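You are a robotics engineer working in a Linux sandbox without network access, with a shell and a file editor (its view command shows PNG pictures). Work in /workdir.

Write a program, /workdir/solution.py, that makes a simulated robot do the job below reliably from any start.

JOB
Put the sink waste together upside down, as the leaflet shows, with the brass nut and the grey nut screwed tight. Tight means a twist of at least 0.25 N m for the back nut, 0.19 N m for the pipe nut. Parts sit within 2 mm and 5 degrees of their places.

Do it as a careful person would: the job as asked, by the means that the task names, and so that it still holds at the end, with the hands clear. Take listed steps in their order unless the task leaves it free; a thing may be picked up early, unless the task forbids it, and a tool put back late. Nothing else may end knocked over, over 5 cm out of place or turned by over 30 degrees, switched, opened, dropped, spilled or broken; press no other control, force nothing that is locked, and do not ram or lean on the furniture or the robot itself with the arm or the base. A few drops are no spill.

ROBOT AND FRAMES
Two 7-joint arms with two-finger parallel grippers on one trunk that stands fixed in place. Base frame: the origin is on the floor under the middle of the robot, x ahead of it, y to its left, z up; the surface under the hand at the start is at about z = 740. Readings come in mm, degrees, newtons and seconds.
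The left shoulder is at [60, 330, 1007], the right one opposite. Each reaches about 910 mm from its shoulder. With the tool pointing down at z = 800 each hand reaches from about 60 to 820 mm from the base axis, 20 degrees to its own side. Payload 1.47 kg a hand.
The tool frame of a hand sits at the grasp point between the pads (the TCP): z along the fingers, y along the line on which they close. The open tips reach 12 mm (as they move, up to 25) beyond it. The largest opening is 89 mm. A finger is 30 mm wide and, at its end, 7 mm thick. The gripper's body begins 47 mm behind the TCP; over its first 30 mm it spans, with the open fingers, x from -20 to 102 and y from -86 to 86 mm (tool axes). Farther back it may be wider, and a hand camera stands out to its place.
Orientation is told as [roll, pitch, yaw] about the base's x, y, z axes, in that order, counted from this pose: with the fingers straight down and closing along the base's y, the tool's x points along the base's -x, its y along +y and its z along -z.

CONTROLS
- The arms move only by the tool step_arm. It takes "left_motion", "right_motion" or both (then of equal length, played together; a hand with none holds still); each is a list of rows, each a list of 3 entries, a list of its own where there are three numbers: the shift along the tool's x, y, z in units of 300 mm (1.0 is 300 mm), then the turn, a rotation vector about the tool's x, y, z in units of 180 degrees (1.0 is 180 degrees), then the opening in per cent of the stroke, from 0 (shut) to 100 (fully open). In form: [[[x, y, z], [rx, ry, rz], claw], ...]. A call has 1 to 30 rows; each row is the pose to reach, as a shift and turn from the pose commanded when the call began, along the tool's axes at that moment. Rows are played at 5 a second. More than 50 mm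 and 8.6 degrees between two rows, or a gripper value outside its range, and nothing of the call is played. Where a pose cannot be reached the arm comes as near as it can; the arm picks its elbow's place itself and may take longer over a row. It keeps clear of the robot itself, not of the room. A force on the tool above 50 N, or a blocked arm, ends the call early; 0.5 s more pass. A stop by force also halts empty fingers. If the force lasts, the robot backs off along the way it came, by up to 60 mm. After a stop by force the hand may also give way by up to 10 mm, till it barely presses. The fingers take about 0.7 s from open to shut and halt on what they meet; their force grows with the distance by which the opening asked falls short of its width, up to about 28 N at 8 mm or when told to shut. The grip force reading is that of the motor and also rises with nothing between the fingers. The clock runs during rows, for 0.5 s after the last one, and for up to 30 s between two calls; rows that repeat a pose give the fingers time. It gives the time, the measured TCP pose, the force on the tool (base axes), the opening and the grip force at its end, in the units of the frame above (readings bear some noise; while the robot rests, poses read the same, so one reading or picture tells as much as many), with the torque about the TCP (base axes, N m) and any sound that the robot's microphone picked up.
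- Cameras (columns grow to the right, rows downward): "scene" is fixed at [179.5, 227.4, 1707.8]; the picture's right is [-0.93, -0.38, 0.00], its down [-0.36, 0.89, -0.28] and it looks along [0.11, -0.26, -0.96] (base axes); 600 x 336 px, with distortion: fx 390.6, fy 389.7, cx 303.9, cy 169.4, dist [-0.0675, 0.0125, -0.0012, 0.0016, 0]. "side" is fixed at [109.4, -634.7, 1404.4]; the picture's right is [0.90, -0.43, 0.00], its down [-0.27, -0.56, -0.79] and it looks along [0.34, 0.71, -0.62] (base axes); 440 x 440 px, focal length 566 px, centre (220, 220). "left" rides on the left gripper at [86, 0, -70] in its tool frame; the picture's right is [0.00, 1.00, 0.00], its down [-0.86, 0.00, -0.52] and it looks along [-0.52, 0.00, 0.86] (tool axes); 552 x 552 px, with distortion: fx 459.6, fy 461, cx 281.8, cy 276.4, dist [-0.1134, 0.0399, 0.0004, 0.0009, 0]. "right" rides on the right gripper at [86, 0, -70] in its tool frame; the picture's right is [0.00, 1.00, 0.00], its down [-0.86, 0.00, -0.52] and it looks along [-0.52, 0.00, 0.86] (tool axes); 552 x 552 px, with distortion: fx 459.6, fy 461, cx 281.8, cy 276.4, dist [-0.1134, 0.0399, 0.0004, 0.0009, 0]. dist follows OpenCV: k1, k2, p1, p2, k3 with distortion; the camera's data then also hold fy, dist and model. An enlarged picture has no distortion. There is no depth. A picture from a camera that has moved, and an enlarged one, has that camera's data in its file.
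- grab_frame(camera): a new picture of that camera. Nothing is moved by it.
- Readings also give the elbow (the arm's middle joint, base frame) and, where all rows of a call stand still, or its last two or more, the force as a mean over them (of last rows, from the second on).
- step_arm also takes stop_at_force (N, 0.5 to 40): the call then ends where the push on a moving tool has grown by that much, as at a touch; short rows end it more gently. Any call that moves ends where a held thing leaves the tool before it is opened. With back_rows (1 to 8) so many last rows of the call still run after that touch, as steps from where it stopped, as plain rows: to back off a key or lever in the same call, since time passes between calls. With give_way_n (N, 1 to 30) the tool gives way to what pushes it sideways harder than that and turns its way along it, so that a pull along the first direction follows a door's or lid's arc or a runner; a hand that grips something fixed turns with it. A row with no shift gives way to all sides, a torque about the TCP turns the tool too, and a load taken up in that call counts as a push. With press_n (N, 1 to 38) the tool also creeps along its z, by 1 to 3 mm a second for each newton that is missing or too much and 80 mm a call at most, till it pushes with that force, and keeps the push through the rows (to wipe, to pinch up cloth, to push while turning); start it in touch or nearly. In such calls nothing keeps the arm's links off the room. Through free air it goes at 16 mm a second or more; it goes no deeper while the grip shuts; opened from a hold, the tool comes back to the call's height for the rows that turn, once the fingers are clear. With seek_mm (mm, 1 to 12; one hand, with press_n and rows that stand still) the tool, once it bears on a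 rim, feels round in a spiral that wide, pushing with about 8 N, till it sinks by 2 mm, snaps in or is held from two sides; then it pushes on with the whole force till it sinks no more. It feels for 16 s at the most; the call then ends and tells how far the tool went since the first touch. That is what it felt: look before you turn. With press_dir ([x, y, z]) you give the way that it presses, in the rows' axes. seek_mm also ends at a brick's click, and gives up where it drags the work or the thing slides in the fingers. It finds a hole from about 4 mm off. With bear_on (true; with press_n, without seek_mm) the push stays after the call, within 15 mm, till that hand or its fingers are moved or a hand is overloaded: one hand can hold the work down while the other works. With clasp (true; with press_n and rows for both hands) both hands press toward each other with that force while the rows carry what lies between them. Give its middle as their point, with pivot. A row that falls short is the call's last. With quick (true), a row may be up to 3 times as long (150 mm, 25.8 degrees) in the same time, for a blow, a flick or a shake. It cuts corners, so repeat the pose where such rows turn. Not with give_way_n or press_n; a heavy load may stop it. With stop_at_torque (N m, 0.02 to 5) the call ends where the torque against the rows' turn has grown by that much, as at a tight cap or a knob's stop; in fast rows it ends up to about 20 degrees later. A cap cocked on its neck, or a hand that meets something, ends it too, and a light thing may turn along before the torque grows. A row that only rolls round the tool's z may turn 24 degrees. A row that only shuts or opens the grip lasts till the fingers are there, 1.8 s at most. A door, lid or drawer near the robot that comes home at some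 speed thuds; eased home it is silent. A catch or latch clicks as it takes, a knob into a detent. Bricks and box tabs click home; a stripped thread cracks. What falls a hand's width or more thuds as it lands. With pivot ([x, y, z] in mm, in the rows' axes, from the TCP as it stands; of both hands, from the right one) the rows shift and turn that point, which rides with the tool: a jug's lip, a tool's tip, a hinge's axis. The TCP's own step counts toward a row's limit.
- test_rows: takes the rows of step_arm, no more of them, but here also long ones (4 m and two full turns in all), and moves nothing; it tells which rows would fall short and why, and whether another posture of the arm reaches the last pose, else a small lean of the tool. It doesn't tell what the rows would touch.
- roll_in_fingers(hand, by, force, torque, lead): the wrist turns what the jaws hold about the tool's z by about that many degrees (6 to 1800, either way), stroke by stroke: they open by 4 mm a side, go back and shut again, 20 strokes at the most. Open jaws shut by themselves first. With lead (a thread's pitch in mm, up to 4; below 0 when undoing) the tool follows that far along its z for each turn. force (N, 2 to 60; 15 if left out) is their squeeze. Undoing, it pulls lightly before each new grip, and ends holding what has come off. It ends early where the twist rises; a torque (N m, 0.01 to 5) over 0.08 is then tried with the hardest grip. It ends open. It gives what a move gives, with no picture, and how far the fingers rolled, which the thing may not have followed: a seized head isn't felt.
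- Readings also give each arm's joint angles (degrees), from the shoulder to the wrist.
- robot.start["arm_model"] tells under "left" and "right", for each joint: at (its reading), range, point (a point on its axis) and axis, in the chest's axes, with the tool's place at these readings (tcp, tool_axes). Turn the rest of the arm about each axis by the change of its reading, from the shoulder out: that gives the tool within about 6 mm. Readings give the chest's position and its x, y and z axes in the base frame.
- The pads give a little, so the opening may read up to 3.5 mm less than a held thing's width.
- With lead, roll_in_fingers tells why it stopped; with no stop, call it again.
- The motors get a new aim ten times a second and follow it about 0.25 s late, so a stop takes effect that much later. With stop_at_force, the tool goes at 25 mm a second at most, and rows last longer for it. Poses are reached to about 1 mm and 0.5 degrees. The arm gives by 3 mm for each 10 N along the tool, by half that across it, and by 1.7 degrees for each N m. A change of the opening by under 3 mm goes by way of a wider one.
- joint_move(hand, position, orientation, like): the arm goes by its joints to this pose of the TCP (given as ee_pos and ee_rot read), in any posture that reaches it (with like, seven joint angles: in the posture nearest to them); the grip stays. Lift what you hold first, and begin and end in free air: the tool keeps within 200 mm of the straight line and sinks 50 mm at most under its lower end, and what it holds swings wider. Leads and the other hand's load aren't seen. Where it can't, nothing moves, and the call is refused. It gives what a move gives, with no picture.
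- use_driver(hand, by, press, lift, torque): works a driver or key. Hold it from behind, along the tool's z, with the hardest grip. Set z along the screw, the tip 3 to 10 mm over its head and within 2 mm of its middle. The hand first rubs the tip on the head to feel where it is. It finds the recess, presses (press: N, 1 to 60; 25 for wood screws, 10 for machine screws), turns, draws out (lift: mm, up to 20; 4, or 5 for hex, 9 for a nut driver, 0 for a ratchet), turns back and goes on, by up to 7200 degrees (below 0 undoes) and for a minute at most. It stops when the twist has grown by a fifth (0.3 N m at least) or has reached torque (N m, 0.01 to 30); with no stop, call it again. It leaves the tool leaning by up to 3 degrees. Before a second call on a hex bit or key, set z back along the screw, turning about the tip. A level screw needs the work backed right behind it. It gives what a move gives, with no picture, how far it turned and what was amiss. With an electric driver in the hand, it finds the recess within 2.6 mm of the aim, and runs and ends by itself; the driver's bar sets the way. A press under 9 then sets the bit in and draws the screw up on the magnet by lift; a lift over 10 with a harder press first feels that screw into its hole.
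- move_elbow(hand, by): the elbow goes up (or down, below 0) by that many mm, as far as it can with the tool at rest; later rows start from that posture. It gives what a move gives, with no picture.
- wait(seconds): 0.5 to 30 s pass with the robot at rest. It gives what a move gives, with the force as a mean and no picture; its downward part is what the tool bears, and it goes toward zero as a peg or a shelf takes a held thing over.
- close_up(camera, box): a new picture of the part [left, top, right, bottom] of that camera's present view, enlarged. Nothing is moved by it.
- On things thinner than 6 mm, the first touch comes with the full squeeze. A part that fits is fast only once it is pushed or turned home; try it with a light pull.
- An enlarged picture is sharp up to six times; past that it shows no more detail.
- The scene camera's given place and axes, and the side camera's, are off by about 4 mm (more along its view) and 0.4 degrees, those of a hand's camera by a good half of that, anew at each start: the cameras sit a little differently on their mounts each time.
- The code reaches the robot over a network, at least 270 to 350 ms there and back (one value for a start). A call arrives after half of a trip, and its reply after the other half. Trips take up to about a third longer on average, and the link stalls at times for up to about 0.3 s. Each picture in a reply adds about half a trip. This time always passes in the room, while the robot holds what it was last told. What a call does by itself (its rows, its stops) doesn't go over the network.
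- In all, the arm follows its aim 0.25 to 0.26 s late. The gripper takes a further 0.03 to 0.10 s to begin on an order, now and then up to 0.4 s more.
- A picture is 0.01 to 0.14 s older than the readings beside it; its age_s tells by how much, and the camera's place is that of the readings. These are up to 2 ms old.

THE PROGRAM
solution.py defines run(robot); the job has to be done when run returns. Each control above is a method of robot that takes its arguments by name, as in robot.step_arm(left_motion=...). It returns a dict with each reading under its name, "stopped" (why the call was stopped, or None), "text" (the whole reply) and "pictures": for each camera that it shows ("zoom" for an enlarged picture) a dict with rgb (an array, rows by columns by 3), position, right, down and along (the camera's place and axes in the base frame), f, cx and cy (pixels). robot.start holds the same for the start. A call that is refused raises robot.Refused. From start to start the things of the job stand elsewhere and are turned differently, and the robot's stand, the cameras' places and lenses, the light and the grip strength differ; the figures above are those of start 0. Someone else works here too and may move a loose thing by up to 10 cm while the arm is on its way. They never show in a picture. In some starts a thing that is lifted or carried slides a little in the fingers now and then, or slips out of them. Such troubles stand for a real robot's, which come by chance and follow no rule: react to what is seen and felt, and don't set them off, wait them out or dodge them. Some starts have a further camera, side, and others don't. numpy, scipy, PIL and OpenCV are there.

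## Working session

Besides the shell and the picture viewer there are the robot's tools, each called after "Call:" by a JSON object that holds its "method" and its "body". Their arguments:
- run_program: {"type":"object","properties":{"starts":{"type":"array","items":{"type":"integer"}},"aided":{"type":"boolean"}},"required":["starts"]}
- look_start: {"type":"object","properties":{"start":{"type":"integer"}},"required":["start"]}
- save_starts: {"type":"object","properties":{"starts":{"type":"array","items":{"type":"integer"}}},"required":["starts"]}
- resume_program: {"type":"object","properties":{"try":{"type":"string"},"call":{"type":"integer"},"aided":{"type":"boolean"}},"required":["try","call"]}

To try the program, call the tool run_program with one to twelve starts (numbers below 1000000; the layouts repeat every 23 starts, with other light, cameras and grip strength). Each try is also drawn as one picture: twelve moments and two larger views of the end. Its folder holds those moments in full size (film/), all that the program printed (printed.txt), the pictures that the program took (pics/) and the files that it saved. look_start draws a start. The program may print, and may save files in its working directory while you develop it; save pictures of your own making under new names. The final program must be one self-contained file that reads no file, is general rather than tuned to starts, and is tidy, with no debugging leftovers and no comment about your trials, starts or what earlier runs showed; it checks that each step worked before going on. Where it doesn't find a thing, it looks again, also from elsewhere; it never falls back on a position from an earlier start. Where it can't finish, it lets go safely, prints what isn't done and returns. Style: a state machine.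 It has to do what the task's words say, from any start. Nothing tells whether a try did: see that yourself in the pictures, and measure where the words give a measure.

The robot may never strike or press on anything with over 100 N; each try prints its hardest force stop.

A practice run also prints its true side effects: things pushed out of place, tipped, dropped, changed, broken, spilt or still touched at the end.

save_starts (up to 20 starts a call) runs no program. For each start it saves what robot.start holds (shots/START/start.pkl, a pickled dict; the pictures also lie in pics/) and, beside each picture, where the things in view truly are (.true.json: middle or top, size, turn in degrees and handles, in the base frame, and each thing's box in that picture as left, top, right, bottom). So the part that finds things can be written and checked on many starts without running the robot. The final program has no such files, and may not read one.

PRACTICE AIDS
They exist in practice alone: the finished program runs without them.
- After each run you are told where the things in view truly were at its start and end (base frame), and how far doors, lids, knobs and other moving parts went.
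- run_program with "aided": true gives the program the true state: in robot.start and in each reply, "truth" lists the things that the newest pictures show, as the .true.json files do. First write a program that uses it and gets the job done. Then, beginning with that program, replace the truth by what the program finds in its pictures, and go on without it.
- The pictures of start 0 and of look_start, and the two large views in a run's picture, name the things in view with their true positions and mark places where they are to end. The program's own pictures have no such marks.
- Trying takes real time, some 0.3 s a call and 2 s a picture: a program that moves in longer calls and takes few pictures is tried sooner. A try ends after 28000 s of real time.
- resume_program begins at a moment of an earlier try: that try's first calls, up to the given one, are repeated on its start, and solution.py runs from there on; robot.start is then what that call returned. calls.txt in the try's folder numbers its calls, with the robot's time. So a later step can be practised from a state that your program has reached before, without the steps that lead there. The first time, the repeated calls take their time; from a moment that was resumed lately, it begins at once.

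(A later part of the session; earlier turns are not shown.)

```bash
cd /workdir; cat src/e_room.py
```

```text
# ---------------------------------------------------------------- the room

TABLE = 740.0
BOARD_HEIGHT = 8.0
BAR_HALF = np.array([46.0, 9.0])
TALLEST = BOARD_HEIGHT + PIPE.height
TRUNK = 130.0


class Room:
    """What is known of the table: the parts, the board, the bars under the washers and the leaflet."""

    def __init__(self):
        self.poses, self.stack = {}, [WASTE]
        self.board, self.bars, self.leaflet = None, [], None

    @property
    def foot(self):
        return self.poses[WASTE].p

    @property
    def table(self):
        return self.foot[2] - BOARD_HEIGHT if WASTE in self.poses else TABLE

    @property
    def ceiling(self):
        """A height that no part reaches."""
        return max([self.table + TALLEST] + [part.highest(pose) for part, pose in self.poses.items()])

    @property
    def anchor(self):
        """The part of the stack that the next part goes over or into."""
        return [part for part in self.stack if part in (WASTE, SEAL, PIPE)][-1]

    @property
    def marker(self):
        """The part by which the stack is known."""
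        return BACK_NUT if BACK_NUT in self.stack else WASTE

    @property
    def missing(self):
        return [part for part in PARTS if part not in self.stack]

    @property
    def mouth(self):
        return self.anchor.top(self.poses[self.anchor])

    def others(self, *skip):
        return [(part, pose) for part, pose in self.poses.items() if part not in skip]

    def stacked(self, *skip, shift=0):
        return [(part, self.poses[part].shifted(shift)) for part in self.stack if part not in skip]

    def landing(self, part):
        """Where a part comes to rest when it is put on the stack."""
        return Pose.along(self.foot + UP * (THREADS[part].start if part in THREADS else part.seat))

    def move_stack(self, point):
        """Notes that the stack's axis goes through this point."""
        self.poses.update(self.stacked(shift=flat(point - self.foot)))

    def floor(self, points):
        """The height of the table, the board or a bar under each point; until they are seen, of what may be there."""
        if not self.board:
            return np.full(len(points), self.table + TALLEST)
        level = np.full(len(points), self.table)
        for top, half in [self.board] + self.bars:
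            level[(np.abs(top.to_local(points)[:, :2]) < half + 2).all(1)] = top.p[2]
        return level

    def headroom(self, points):
        return (points[:, 2] - self.floor(points)).min()

    def clearance(self, points, skip=()):
        """How far the points keep from the parts and the leaflet."""
        gaps = [part.distance(pose, points) for part, pose in self.others(*skip)]
        if self.leaflet:
            gaps.append(self.leaflet.to_local(points)[:, 2].min() - 6)
        return min(gaps, default=np.inf)

    def crowding(self, tool, gaps=(FULL_GAP,), skip=()):
        """A cost for the hand being there: near things, near the trunk, or low beyond the board's ends."""
        points = tool.to_world(hand_skin(*gaps))
        headroom = self.headroom(points)
        clearance = self.clearance(points, skip) if headroom > 0.9 else 0
        if clearance < 1.5:
            return np.inf
        cost = (max(14 - clearance, 0) / 6) ** 2 + max(3 - headroom, 0) / 2 + max(TRUNK - points[:, 0].min(), 0) / 10
        if self.board:
            beyond = np.abs(self.board.top.to_local(points)[:, 1]) - self.board.half[1] - 10
            cost += max(np.minimum(beyond, self.table + 70 - points[:, 2]).max(), 0) / 6
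        return cost

    def before_leaflet(self, point, margin=-25):
        return not self.leaflet or self.leaflet.to_local(point)[2] > margin

    def possible(self, part, pose):
        """Whether a part can be there: not in the table, the air, another part or the leaflet's drawings."""
        return (-15 < part.lowest(pose) - self.table < 60 and self.before_leaflet(part.middle(pose), 8)
                and all(other.distance(there, part.points(pose)) > -5 for other, there in self.others(part)))


# ---------------------------------------------------------------- planning

HOVER = 20.0

Choice = namedtuple('Choice', 'cost arm tool joints')
NO_CHOICE = Choice(np.inf, None, None, None)


def cheapest(choices):
    return min(choices, key=lambda choice: choice.cost, default=NO_CHOICE)


def feasible(choice, task):
    if choice.cost == np.inf:
        raise Trouble(f'there is no way to {task}')
    return choice


class Planner:
    """Chooses the arm and the pose of the hand for looking, picking up, putting down and screwing.

    doubt adds chance to the costs, so that what has failed is not tried the same way again.
    """

    def __init__(self, room):
        self.room, self.doubt, self.dice = room, 0.0, np.random.default_rng(0)

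    def choice(self, arm, tool, cost):
        joints = arm.chain.posture(tool) if cost < np.inf else None
        return Choice(cost + arm.chain.strain(joints), arm, tool, joints)

    def chance(self):
        return self.doubt * self.dice.random()

    def nearest(self, choices):
        """The best choice, counting the way to it from where its arm is."""
        return cheapest(choice._replace(cost=choice.cost + choice.arm.effort(choice.joints) + self.chance())
                        for choice in choices if choice.cost < np.inf)

    def vantage(self, arms, point, pitch, distance):
        """A pose from which a camera looks at the point."""
        tools = [(arm, arm.facing(point, tool_axes(yaw, pitch), distance)) for arm in arms for yaw in range(0, 360, 30)]
        choices = (self.choice(arm, tool, self.room.crowding(tool)) for arm, tool in tools)
        return feasible(self.nearest(choices), 'look at the place')

    def lift(self, part, grip):
        """How far above its landing the part must be let go, for the hand to keep off the stack."""
        points = (self.room.landing(part) @ grip).to_world(hand_skin(*part.gaps))
        margin = 3 if PIPE in self.room.stack else 0.9
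        for lift in range(part.drop[0], part.drop[1] + 1):
            if all(other.distance(pose, points + UP * lift) > margin for other, pose in self.room.stacked()):
                return lift
        return np.inf

    def placings(self, arm, part, grip, foot, rise):
        """The ways to stand the held part upright on that foot, coming down from so much higher."""
        skip = self.room.stack + [part]
        tools = [Pose(foot, turn(UP * yaw)) @ grip for yaw in range(0, 360, 15)]
        lows = [self.choice(arm, tool, self.room.crowding(tool, part.gaps, skip)) for tool in tools]
        highs = [self.choice(arm, low.tool.shifted(UP * rise), low.cost) for low in lows]
        return [low._replace(cost=high.cost) for low, high in zip(lows, highs) if high.cost < np.inf]

    def fittings(self, arm, part, grip):
        """The ways to put the held part on the stack."""
        lift, room = self.lift(part, grip), self.room
        if lift == np.inf:
            return []
        foot = room.landing(part).p + UP * lift
        return self.placings(arm, part, grip, foot, room.mouth[2] + HOVER - foot[2])

    def hover(self, fitting, part, grip):
        """A pose over the stack from which the camera sees the stack's mouth past the held part."""
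        room, arm = self.room, fitting.arm
        above = fitting.tool.shifted(UP * (room.mouth[2] + HOVER - (fitting.tool @ grip.inverse()).p[2]))
        rim = room.mouth + np.array([heading(a) * 17 for a in range(0, 360, 15)])
        back = unit(flat(room.mouth - above.to_world(CAMERA.p)))

        def cost(shift):
            tool = above.shifted(shift)
            hidden = 1 - arm.lens.moved(tool, part.width).shows(rim, [(part, tool @ grip.inverse())]).mean()
            return 10 * max(hidden, 0.2) + np.linalg.norm(shift) / 20 + room.crowding(tool, part.gaps, room.stack) + self.chance()

        return above.shifted(min((back * out + UP * up for out in (-15, 0, 15, 30, 45) for up in (0, 20, 40)), key=cost))

    def grips(self, part):
        """The ways to close round a part with the fingers level: cost, height, pitch and the tool's pose."""
        pose = self.room.poses[part]
        pose = Pose(pose.p, pose.R @ turn(UP * azimuth(pose.R[2])))
        pitches = range(-105, 106, 15) if part is PIPE else (0, 10, -10, 20, -20, 30, -30, 45, -45)
        for rank, height in enumerate(part.grips):
            for pitch, yaw in product(pitches, range(0, 360, 15)):
                tool = pose @ part.grip(height, yaw, pitch)
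                slant = angle_between(tool.z, -UP)
                if abs(tool.R[2, 1]) > 0.14 or slant > 60:
                    continue
                if part.distance(pose, tool.to_world(hand_skin(part.opening))) > 3:
                    cost = rank / 2 + (pitch / (45 if part is PIPE else 14)) ** 2 + (slant / 50) ** 2 + 5 * abs(tool.R[2, 1])
                    yield cost + self.room.crowding(tool, part.gaps, [part]) + self.chance(), height, pitch, tool

    def pick(self, arms, part):
        """The best way to take a part; one from which it cannot go on the stack at once comes last."""
        found, fittings = NO_CHOICE, {}
        for cost, height, pitch, tool in sorted(self.grips(part), key=lambda grip: grip[0]):
            if cost >= found.cost:
                break
            for arm in arms:
                choice = self.choice(arm, tool, cost)
                if choice.cost >= found.cost or arm.chain.posture(tool.shifted(UP * 120)) is None:
                    continue
                if (arm, height, pitch) not in fittings:
                    fittings[arm, height, pitch] = self.fittings(arm, part, part.grip(height, 0, pitch))
                onward = min([way.cost + effort(way.joints, choice.joints) for way in fittings[arm, height, pitch]] + [15])
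                total = choice.cost + onward + arm.effort(choice.joints) / 2
                found = cheapest([found, choice._replace(cost=total)])
        return feasible(found, f'take the {part.name}')

    def free_spot(self, arms, arm, part, grip):
        """A way to set the held part down on the board, where both arms reach it if that can be."""
        top, half = self.room.board
        spots = [top.to_world(np.array([x, y, 0]))
                 for x in np.linspace(-1, 1, 5) * (half[0] - 40) for y in np.linspace(-1, 1, 13) * (half[1] - 40)]
        costs = []
        for spot in spots:
            rim = spot + np.array([heading(a) * (part.radius + 22) for a in range(0, 360, 15)] + [UP * 0]) + UP
            gap = self.room.clearance(rim, [part]) if self.room.floor(rim).max() <= spot[2] else 0
            reach = max(np.linalg.norm(flat(spot - other.chain.shoulder)) for other in arms)
            costs.append(reach / 50 + max(30 - gap, 0) / 10 + self.chance() if gap > 0 else np.inf)
        for k in np.argsort(costs)[:min(12, np.isfinite(costs).sum())]:
            points = (Pose.along(spots[k]) @ grip).to_world(hand_skin(*part.gaps))
            foot = spots[k] + UP * max(spots[k][2] + 1 - points[:, 2].min(), 0)
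            choice = self.nearest(way._replace(cost=way.cost + self.room.crowding(way.tool, part.gaps, [part]))
                                  for way in self.placings(arm, part, grip, foot, HOVER))
            if choice.cost < np.inf:
                return choice
        raise Trouble(f'there is no room to set the {part.name} down')

    def stroke(self, arms, nut):
        """The best start for turning a nut clockwise, and the angle through which the hand can turn from it."""
        thread, found = THREADS[nut], (NO_CHOICE, 0)
        tools = [self.room.poses[nut] @ nut.grip(thread.grip, yaw, thread.pitch) for yaw in range(360, 0, -10)]
        costs = [self.room.crowding(tool, nut.gaps, self.room.stack) for tool in tools]
        for arm in arms:
            ways = [self.choice(arm, tool, cost) for tool, cost in zip(tools, costs)] * 2
            for first in range(len(tools)):
                worst = ways[first].cost
                start = self.chance() + arm.effort(ways[first].joints) / 2 if worst < np.inf else 0
                for count in range(1, 25):
                    before, way = ways[first + count - 1:first + count + 1]
                    worst = max(worst, way.cost)
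                    if worst == np.inf or np.abs(way.joints - before.joints).max() > 30:
                        break
                    if count >= 4 and start + worst + 40 / count < found[0].cost:
                        found = ways[first]._replace(cost=start + worst + 40 / count), 10 * count
        return feasible(found[0], f'turn the {nut.name}'), found[1]

    def route(self, arm, target, skin, least, swing_over):
        """The poses above the two ends of a way between which the hand, given as points, passes everything.

        The hand keeps above the height least, and goes by its joints if it is to swing over.
        """
        room, ends = self.room, (arm.aim, target)
        lows = [end.to_world(skin)[:, 2].min() for end in ends]
        for level in least + np.arange(0, 260, 15):
            start, end = (end.shifted(UP * max(level - low, 0)) for end, low in zip(ends, lows))
            last = arm.chain.posture(end)
            if last is None:
                break
            way = [start] + start.towards(end, 15, 8)
            if swing_over:
                first = arm.chain.posture(start)
                first = arm.joints if first is None or effort(first, arm.joints) > 0.6 else first
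                way = [arm.chain.forward(joints)[0] for joints in np.linspace(first, last, 12)[1:]]
            points = np.vstack([pose.to_world(skin) for pose in way])
            if min(room.headroom(points), room.clearance(points)) > (25 if swing_over else 15):
                return start, end
        raise Trouble(f'the {arm.side} arm has no clear way')
```

```bash
cd /workdir; cat src/f_job.py
```

```text
# ---------------------------------------------------------------- the job

CAMERA_DOWN = 31
MOST_SETBACKS = 10
SEARCH_ORDER = (FIBRE, BACK_NUT, SEAL, CONE, RUBBER, TRAP_NUT, PIPE_NUT, PIPE)
CALIBRATION_VIEWS = ((20, 0, 225, 50), (65, 0, 300, -90), (110, 31, 240, 0), (155, -14, 270, 0), (200, 0, 225, -50),
                     (245, 0, 300, 90))
STROKE_STEP = 8.4
QUICK = {}


class Job:
    """The state machine. A state does its step, checks it and returns the next state, or raises Trouble."""

    def __init__(self, robot):
        self.link = Link(robot)
        self.arms = [Arm(self.link, side) for side in ('left', 'right')]
        self.room = Room()
        self.plan = Planner(self.room)
        self.arm = None             # the arm at work; the other one is at home
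        self.part = None            # the part being worked on
        self.grip = None            # the tool's pose in that part's frame, while it is held
        self.tool = None            # where the hand is to go next
        self.sweep = 0              # how far it can turn a nut from there
        self.last_seen = {}
        self.calibrated, self.tight = [], []
        self.setbacks = self.repeats = 0

    def run(self):
        state = self.clear_view
        while state:
            try:
                state = state()
            except Trouble as trouble:
                print('Setback:', trouble)
                self.setbacks += 1
                self.repeats, self.plan.doubt = 0, min(self.setbacks - 0.5, 4)
                state = self.recover if self.setbacks <= MOST_SETBACKS else self.give_up

    def advance(self):
        self.setbacks = self.repeats = self.plan.doubt = 0
        return self.choose

    def again(self, state):
        """Goes back to a state, but not for ever."""
        self.repeats += 1
        if self.repeats > 5:
            raise Trouble(f'the work on the {self.part.name} does not get on')
        return state

    # ---- shared moves

    def travel(self, arm, target, opening=None):
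        """Brings the hand, with what it holds, over everything to the target."""
        room, joints = self.room, arm.chain.posture(target)
        if joints is None:
            raise Trouble(f'the {arm.side} arm does not reach its place')
        if self.arm not in (None, arm):
            self.travel(self.arm, self.arm.home)
        self.arm, skin = arm, hand_skin(round(arm.gap), opening or round(arm.gap))
        if self.grip:
            skin = np.vstack([skin, self.part.points(self.grip.inverse())])
        far = (np.abs(joints - arm.joints) / ([1] * 6 + [2])).max() > (75 if self.grip else 42)
        near = self.grip or np.linalg.norm(flat(target.p - arm.aim.p)) < 30
        start, end = self.plan.route(arm, target, skin, room.ceiling + 55 if far else
                                     room.table + 50 if near else room.ceiling + 15, far)
        way = [start, start] if start.p[2] > arm.aim.p[2] + 1 else []
        if far:
            self.pass_through(way)
            arm.jump(end)
        way = [] if far else way + [end]
        low = np.clip(room.ceiling + 5 - target.to_world(skin)[:, 2].min(), 0, end.p[2] - target.p[2])
        if end.p[2] > target.p[2] + low + 1 or opening not in (None, arm.opening):
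            way += [end, target.shifted(UP * low)]
        self.pass_through(way, opening=opening)
        self.pass_through([target] * int(low > 1), stop_at_force=10)
        arm.settle(2.5)

    def pass_through(self, way, step=30, **options):
        if way and self.arm.move(*way, step=step, **options):
            raise Trouble(f'the {self.arm.side} hand was stopped on its way')

    def stand_over(self, point, pitch, distance):
        choice = self.plan.vantage([self.arm] if self.grip else self.arms, point, pitch, distance)
        self.travel(choice.arm, choice.tool, None if self.grip else FULL_GAP)

    def lower(self, target, last, force, step):
        """Goes over the target and down to it, feeling its way for the last so many mm.

        Gives how far short of the target a touch has ended that.
        """
        arm = self.arm

        def way(goal):
            aim = goal @ arm.lag
            return [Pose(np.r_[aim.p[:2], arm.aim.p[2]], aim.R), aim]

        self.pass_through(way(target.shifted(UP * last)), step=12)
        return arm.pose.p[2] - target.p[2] if arm.move(*way(target), step=step, stop_at_force=force) else 0

    def holds(self, part):
        return -4.5 < self.arm.gap - part.width < 3

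    def let_go(self):
        self.note(self.part, self.arm.pose @ self.grip.inverse())
        self.grip = None
        self.arm.open(self.part.opening)

    # ---- shared looks

    def stations(self, middle, first=()):
        """Goes from one place to the next round a point, and gives a picture from above at each."""
        offsets = np.array([(-70, 170, 0), (70, 170, 0), (70, 0, 0), (-70, 0, 0), (-70, -170, 0), (70, -170, 0)])
        for point in [*first, *(middle + offsets)]:
            self.stand_over(point + self.plan.doubt * flat(self.plan.dice.uniform(-15, 15, 3)), CAMERA_DOWN, 330)
            yield self.arm.look()

    def spot(self, view, part, axes):
        """The best sighting of a loose part in a whole picture, confirmed in an enlarged one."""
        room, others, found = self.room, self.room.others(part), best([])
        possible = partial(room.possible, part)
        for pose in search(view, part, axes, room.table + BOARD_HEIGHT, 3, room.before_leaflet, possible):
            rough = refine(view, part, pose, others, rounds=1)
            if found.score < CLEAR and rough.score > LIKELY and possible(rough.pose):
                sighting = refine(self.arm.look(part.points(rough.pose)), part, rough.pose, others)
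                if sighting.score > SEEN and possible(sighting.pose):
                    found = best([found, sighting])
        return found

    def spot_anyhow(self, view, part):
        return best(self.spot(view, part, axes) for axes in ([PROPPED, LYING] if part is PIPE else [PROPPED]))

    def see_stacked(self, part, shift=0):
        """An enlarged look at a part of the stack, with the stack shifted from where it was."""
        pose = self.room.poses[part].shifted(shift)
        heights = np.linspace(part.seat, THREADS[part].start, 4) if part in THREADS and part not in self.tight else []
        poses = [pose] + [Pose.along(self.room.foot + shift + UP * height) for height in heights]
        view = self.arm.look(part.points(pose), margin=16)
        return best_of(view, part, poses, self.room.stacked(part, shift=shift), upright=True)

    def see_landed(self, part):
        """An enlarged look for a part that has been let go over the stack."""
        room, landing = self.room, self.room.landing(part)
        rises = np.arange(0, min(room.mouth[2] - landing.p[2] + 5, 40), 5)
        return best_of(self.arm.look(part.points(landing), margin=25), part,
                       [landing.shifted(UP * rise) for rise in rises], room.stacked())

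    def face_stack(self, part):
        tall = PIPE in self.room.stack + [part]
        self.stand_over(part.middle(self.room.landing(part)), 0, 230 if tall else 190)

    def note(self, part, pose):
        upright = angle_between(pose.z, UP) < 4
        self.room.poses[part] = self.last_seen[part] = part.centred(part.middle(pose), UP) if upright else pose

    # ---- getting to know the table

    def clear_view(self):
        self.travel(self.arms[0], self.arms[0].home)
        self.arm = self.arms[1]
        return self.choose

    def choose(self):
        room = self.room
        loose = [part for part in room.stack if part in THREADS and part not in self.tight]
        lost = [part for part in room.missing if part not in room.poses]
        if WASTE not in room.poses:
            return self.find_waste
        if len(self.calibrated) < len(self.arms):
            return self.calibrate
        if not room.leaflet:
            return self.find_leaflet
        if not room.board:
            return self.survey
        if not loose + room.missing:
            return self.finish
        self.part = (lost + loose + room.missing)[0]
        return self.find_part if lost else self.reach_nut if loose else self.approach

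    def find_waste(self):
        middle = np.array([470, 0, TABLE])
        for view in self.stations(middle, [middle]):
            sighting = self.spot(view, WASTE, STANDING)
            if sighting.score > (CLEAR if self.setbacks < 2 else SEEN):
                self.note(WASTE, sighting.pose)
                return self.choose
        raise Trouble('the sink waste is not to be seen')

    def calibrate(self):
        """Finds how a hand's camera sits on its mount, from views of the waste from all round."""
        arm = next(arm for arm in self.arms[::-1] if arm not in self.calibrated)
        pose, sightings = self.room.poses[WASTE], []
        for yaw, pitch, distance, aside in CALIBRATION_VIEWS:
            for yaw, pitch in ((yaw, pitch), (yaw + 15, pitch), (yaw - 15, pitch), (yaw, pitch - 15), (yaw, pitch + 15)):
                tool = arm.facing(WASTE.middle(pose), tool_axes(yaw * arm.sign, pitch), distance, aside)
                if arm.chain.strain(arm.chain.posture(tool)) < 5:
                    self.travel(arm, tool)
                    view = arm.look(WASTE.points(pose))
                    sighting = best_of(view, WASTE, [pose] + search(view, WASTE, STANDING, pose.p[2], 2))
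                    if sighting.score > SEEN:
                        sightings.append((view.hand, WASTE.middle(sighting.pose)))
                    break
        mount, middle, miss = solve_mount(sightings) if len(sightings) > 2 else (None, None, np.inf)
        if miss > 0.8:
            del self.room.poses[WASTE]
            raise Trouble(f'the views of the waste from the {arm.side} camera do not agree')
        arm.mount = mount
        self.calibrated.append(arm)
        self.note(WASTE, WASTE.centred(middle, UP))
        return self.choose

    def find_leaflet(self):
        """Measures the plane of the leaflet, which stands close behind the parts."""
        foot = self.room.foot
        tools = [Pose(foot + [-10, 0, 212], tool_axes(yaw, -22)) for yaw in (-15, 0, 15)]
        choice, views = self.plan.nearest(self.plan.choice(arm, tool, 0) for arm in self.arms for tool in tools), []
        for aside in (-55, 55):
            self.travel(choice.arm, choice.tool.shifted([0, aside, 0]))
            views.append(self.arm.look())
        points = triangulate(*views)
        points = points[(points[:, 2] > foot[2] + 22) & (np.linalg.norm(points - foot, axis=1) > 120)]
        plane = plane_through(points, views[0].eye)
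        if not plane or plane.z[2] > 0.85:
            raise Trouble('the leaflet is not to be seen')
        self.room.leaflet = plane
        return self.choose

    def survey(self):
        """Finds the board and the parts; those that look less like any other come first."""
        room, views = self.room, []
        for view in self.stations(room.foot):
            views.append(view)
            for part, axes in [(part, PROPPED) for part in SEARCH_ORDER] + [(PIPE, LYING)]:
                sighting = best([]) if part in room.poses else self.spot(view, part, axes)
                if sighting.score > CLEAR:
                    self.note(part, sighting.pose)
        room.board = board_round(room.foot, views)
        if not room.board:
            raise Trouble('the board is not to be seen')
        room.bars = [Block(Pose(pose.p, room.board.top.R), BAR_HALF) for part, pose in room.others()
                     if part in (RUBBER, FIBRE) and pose.p[2] > room.foot[2] + 4]
        return self.advance()

    def find_part(self):
        """Looks for a part that is not where it was: first near there, then all over the table."""
        part, room = self.part, self.room
        first = [np.r_[self.last_seen[part].p[:2], room.table]] if part in self.last_seen else []
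        for view in self.stations(room.foot, first):
            sighting = self.spot_anyhow(view, part)
            if sighting.score > (CLEAR if self.setbacks < 3 else SEEN):
                self.note(part, sighting.pose)
                return self.choose
        raise Trouble(f'the {part.name} is not to be seen')

    def find_stack(self):
        """Looks where the stack stands now, and whether a part that was lost has fallen into its place."""
        room, marker = self.room, self.room.marker
        known = room.poses[marker]
        for view in self.stations(room.foot, [room.foot]):
            for pose in [known] + search(view, marker, STANDING, known.p[2], 3, room.before_leaflet):
                sighting = self.see_stacked(marker, flat(pose.p - known.p))
                if sighting.score > SEEN and abs(sighting.pose.p[2] - known.p[2]) < 12:
                    room.move_stack(sighting.pose.p)
                    if self.grip:
                        return self.align
                    return self.check if self.part in room.stack + room.missing[:1] else self.choose
        raise Trouble('the stack is not to be seen')

    # ---- putting a part on

    def approach(self):
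        """Brings the open hand over the part and looks whether it still lies as planned."""
        part, room = self.part, self.room
        planned = room.poses[part]
        choice = self.plan.pick(self.arms, part)
        rise = part.highest(planned) + 22 - choice.tool.to_world(hand_skin(part.opening))[:, 2].min()
        self.travel(choice.arm, choice.tool.shifted(UP * rise), part.opening)
        sighting = refine(self.arm.look(part.points(planned)), part, planned, room.others(part))
        if sighting.score < CLEAR:
            sighting = best([sighting, self.spot_anyhow(self.arm.look(), part)])
        if sighting.score < SEEN:
            del room.poses[part]
            return self.again(self.find_part)
        self.note(part, sighting.pose)
        pose = room.poses[part]
        self.tool = Pose(pose.p, swing(planned.z, pose.z) @ planned.R) @ planned.inverse() @ choice.tool
        changed = np.linalg.norm(part.middle(pose) - part.middle(planned)) > 5 or angle_between(pose.z, planned.z) > 6
        if changed or room.crowding(self.tool, part.gaps, [part]) > choice.cost + 3:
            return self.again(self.approach)
        return self.grasp

    def grasp(self):
        arm, part = self.arm, self.part
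        short = self.lower(self.tool, arm.pose.p[2] - self.tool.p[2] - 14, force=6, step=5)
        if short > 2.5:
            raise Trouble(f'the hand met something over the {part.name}')
        arm.follow([arm.aim.shifted(UP * 0.8 * bool(short))], 2, opening=0)
        if not self.holds(part):
            raise Trouble(f'the fingers did not close on the {part.name}')
        self.grip = self.room.poses.pop(part).inverse() @ arm.pose
        return self.align

    def align(self):
        """Holds the part over the stack and measures the two against each other in one picture."""
        arm, part, room, anchor = self.arm, self.part, self.room, self.room.anchor
        fittings = self.plan.fittings(arm, part, self.grip)
        if not fittings:
            return self.set_down
        self.travel(arm, self.plan.hover(self.plan.nearest(fittings), part, self.grip))
        expected = arm.pose @ self.grip.inverse()
        view = arm.look(np.vstack([part.points(expected), anchor.points(room.poses[anchor])]), margin=8)
        held = self.see_held(view, expected)
        self.grip = held.inverse() @ view.hand
        sighting = best_of(view, anchor, [room.poses[anchor]], room.stacked(anchor) + [(part, held)], anchor is SEAL)
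        if sighting.score < SEEN:
            raise Trouble('the stack is not where it was')
        shift = anchor.top(sighting.pose) - room.mouth
        room.move_stack(room.mouth + shift)
        if max(np.linalg.norm(shift), np.linalg.norm(held.p - expected.p), angle_between(held.z, UP)) > 5:
            return self.again(self.align)
        self.tool = Pose(room.mouth + UP * shift[2], swing(held.z, UP) @ held.R) @ self.grip
        return self.insert

    def see_held(self, view, expected):
        """The pose of the part in the fingers, where it may have slid or swung."""
        part = self.part
        sighting = refine(view, part, expected)
        if sighting.score < CLEAR:
            touch = view.hand.to_world(UP * (tip_reach(part.width) - 5))
            poses = [expected.turned(view.hand.R[:, 1] * angle, touch).shifted(view.hand.R @ [x, 0, z])
                     for angle in (0, -14, 14, -28, 28) for x in (-7, 0, 7) for z in (-6, 0, 6, 12)]
            sighting = best([sighting, best_of(view, part, poses)])
        if sighting.score < SEEN:
            raise Trouble(f'the {part.name} is not to be seen in the fingers')
        return Pose(sighting.pose.p, swing(expected.z, sighting.pose.z) @ expected.R)

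    def insert(self):
        """Lowers the part to where it is let go; if it meets a rim, feels round for the way in."""
        arm, part, room = self.arm, self.part, self.room
        least, most = part.drop
        depth = room.mouth[2] - room.landing(part).p[2]
        lift = min(self.plan.lift(part, self.grip), most) if least else -2
        target, allowed = self.tool.shifted(UP * (lift - depth)), 8 if least else most + 0.5 - lift
        if self.lower(target, depth - lift + 4, force=7, step=2.5) > allowed and self.holds(part):
            arm.press([arm.aim], 10, seek_mm=3)
        if not self.holds(part):
            raise Trouble(f'the {part.name} has left the fingers')
        if arm.pose.p[2] - target.p[2] > allowed:
            raise Trouble(f'the {part.name} sticks on its way down')
        self.let_go()
        return self.check

    def check(self):
        """Looks whether the part has come down to its place."""
        part, room = self.part, self.room
        self.face_stack(part)
        if part in room.stack:
            return self.check_nut
        sighting, landing = self.see_landed(part), room.landing(part)
        if sighting.score < SEEN:
            if part in room.poses and np.linalg.norm(flat(room.poses[part].p - room.foot)) < 30:
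                del room.poses[part]
                raise Trouble(f'the {part.name} is not on the stack')
            return self.choose
        off = part.middle(sighting.pose) - part.middle(landing)
        if np.linalg.norm(flat(off)) > 5 or abs(off[2]) > 3 or angle_between(sighting.pose.z, UP) > 6:
            self.note(part, sighting.pose)
            return self.again(self.approach)
        room.poses[part] = landing
        room.stack.append(part)
        room.move_stack(part.middle(sighting.pose))
        return self.advance()

    def set_down(self):
        """Stands the held part on the board, to take it anew."""
        choice = self.plan.free_spot(self.arms, self.arm, self.part, self.grip)
        self.travel(choice.arm, choice.tool.shifted(UP * HOVER))
        self.lower(choice.tool.shifted(-UP * 4), 12, force=5, step=3)
        self.let_go()
        return self.again(self.choose)

    # ---- screwing a nut on

    def reach_nut(self):
        """Brings the open hand round the nut, at the start of a stroke."""
        nut, room = self.part, self.room
        choice, self.sweep = self.plan.stroke(self.arms, nut)
        self.travel(choice.arm, choice.tool.shifted(UP * 50 - 65 * flat(choice.tool.z)), nut.opening)
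        planned, anchor = room.poses[nut], room.anchor
        sighting = self.see_stacked(anchor)
        if sighting.score < SEEN or np.linalg.norm(anchor.top(sighting.pose) - room.mouth) > 8:
            raise Trouble('the stack is not where it was')
        room.move_stack(sighting.pose.p)
        self.tool = choice.tool.shifted(room.poses[nut].p - planned.p)
        if self.lower(self.tool, 35, force=6, step=5) > 2.5:
            raise Trouble(f'the hand met something over the {nut.name}')
        return self.screw

    def arc(self, pose, first, last, step):
        """The hand's poses on its way clockwise round the stack, from one angle to another."""
        angles = np.linspace(first, last, int(abs(last - first) / step) + 2)[1:]
        return [pose.turned(-UP * angle, self.room.foot) for angle in angles]

    def swing_back(self):
        """Lets go of the nut, notes how far it has gone down, and takes the hand back to the start of the stroke."""
        arm, nut, room = self.arm, self.part, self.room
        held = self.holds(nut)
        turned = (azimuth(self.tool.R[:, 1]) - azimuth(arm.pose.R[:, 1]) + 30) % 360 - 30
        sunk = UP * min(THREADS[nut].lead * turned / 360, room.poses[nut].p[2] - room.foot[2] - nut.seat)
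        room.poses[nut], self.tool = room.poses[nut].shifted(-sunk), self.tool.shifted(-sunk)
        end = self.tool.turned(-UP * turned, room.foot)
        end = end.shifted(UP * (arm.pose.p[2] - end.p[2]))
        if arm.follow([end] * 3 + self.arc(self.tool, turned, 0, STROKE_STEP), 1, nut.opening, 2, **QUICK):
            raise Trouble(f'the hand met something beside the {nut.name}')
        if not held:
            raise Trouble(f'the fingers did not hold the {nut.name}')

    def screw(self):
        """Runs the nut down, stroke by stroke, with a light push that keeps the waste from turning along."""
        nut = self.part
        for _ in range(int(5.5 * 360 / self.sweep)):
            pushed = self.tool.shifted(-UP * 6.5)
            poses = [self.arm.aim, pushed, pushed] + self.arc(pushed, 0, self.sweep, STROKE_STEP)
            seated = self.arm.follow(poses, 0, opening=0, stop_at_torque=0.1, **QUICK)
            self.swing_back()
            if seated:
                return self.tighten
        return self.again(self.check)

    def tighten(self):
        """Presses the stack on the board and turns the nut until the wrist feels more than the twist asked for."""
        arm, nut = self.arm, self.part
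        thread = THREADS[nut]
        arm.open(0)
        poses = [arm.aim] * 6 + self.arc(arm.aim, 0, min(self.sweep, 70), 3)
        reached = arm.press(poses, thread.press, stop_at_torque=1.25 * thread.twist)
        self.swing_back()
        if 'torque' not in reached:
            return self.again(self.screw)
        self.tight.append(nut)
        return self.check

    def check_nut(self):
        """Looks how far down its thread the nut is."""
        nut, room, tight = self.part, self.room, self.part in self.tight
        self.tight = [other for other in self.tight if other is not nut]
        sighting = self.see_stacked(nut)
        if sighting.score < SEEN:
            raise Trouble(f'the {nut.name} is not to be seen on the stack')
        room.move_stack(sighting.pose.p)
        height = np.clip(sighting.pose.p[2] - room.foot[2], nut.seat, THREADS[nut].start)
        if tight and height < nut.seat + 2.2:
            room.poses[nut] = Pose.along(room.foot + UP * nut.seat)
            self.tight.append(nut)
            return self.advance()
        room.poses[nut] = Pose.along(room.foot + UP * height)
        return self.again(self.reach_nut)

    # ---- the end, and troubles

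    def finish(self):
        self.travel(self.arm, self.arm.home)
        print('The sink waste is put together, and both nuts are tight.')

    def recover(self):
        """Sees what the hand still holds, and goes on from what is then the case."""
        arm = self.arm
        if self.grip and not self.holds(self.part):
            self.last_seen[self.part], self.grip = arm.pose @ self.grip.inverse(), None
        if self.grip and self.setbacks % 3 == 0:
            return self.set_down
        if arm.opening == 0 and not self.grip:
            arm.open(self.part.opening)
        return self.find_stack if self.room.board and self.room.missing else self.choose

    def give_up(self):
        """Sets down what the hand holds, takes the hand away and tells what is left to do."""
        try:
            self.repeats = 0
            if self.recover() and self.grip:
                self.set_down()
            self.travel(self.arm, self.arm.home)
        except Trouble as trouble:
            print('Setback:', trouble)
        undone = [f'the {part.name} is not on' for part in self.room.missing]
        undone += [f'the {nut.name} is not tight' for nut in THREADS if nut not in self.tight]
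        print('Not done:', '; '.join(undone or ['the hand is not parked']))


def run(robot):
    Job(robot).run()
```

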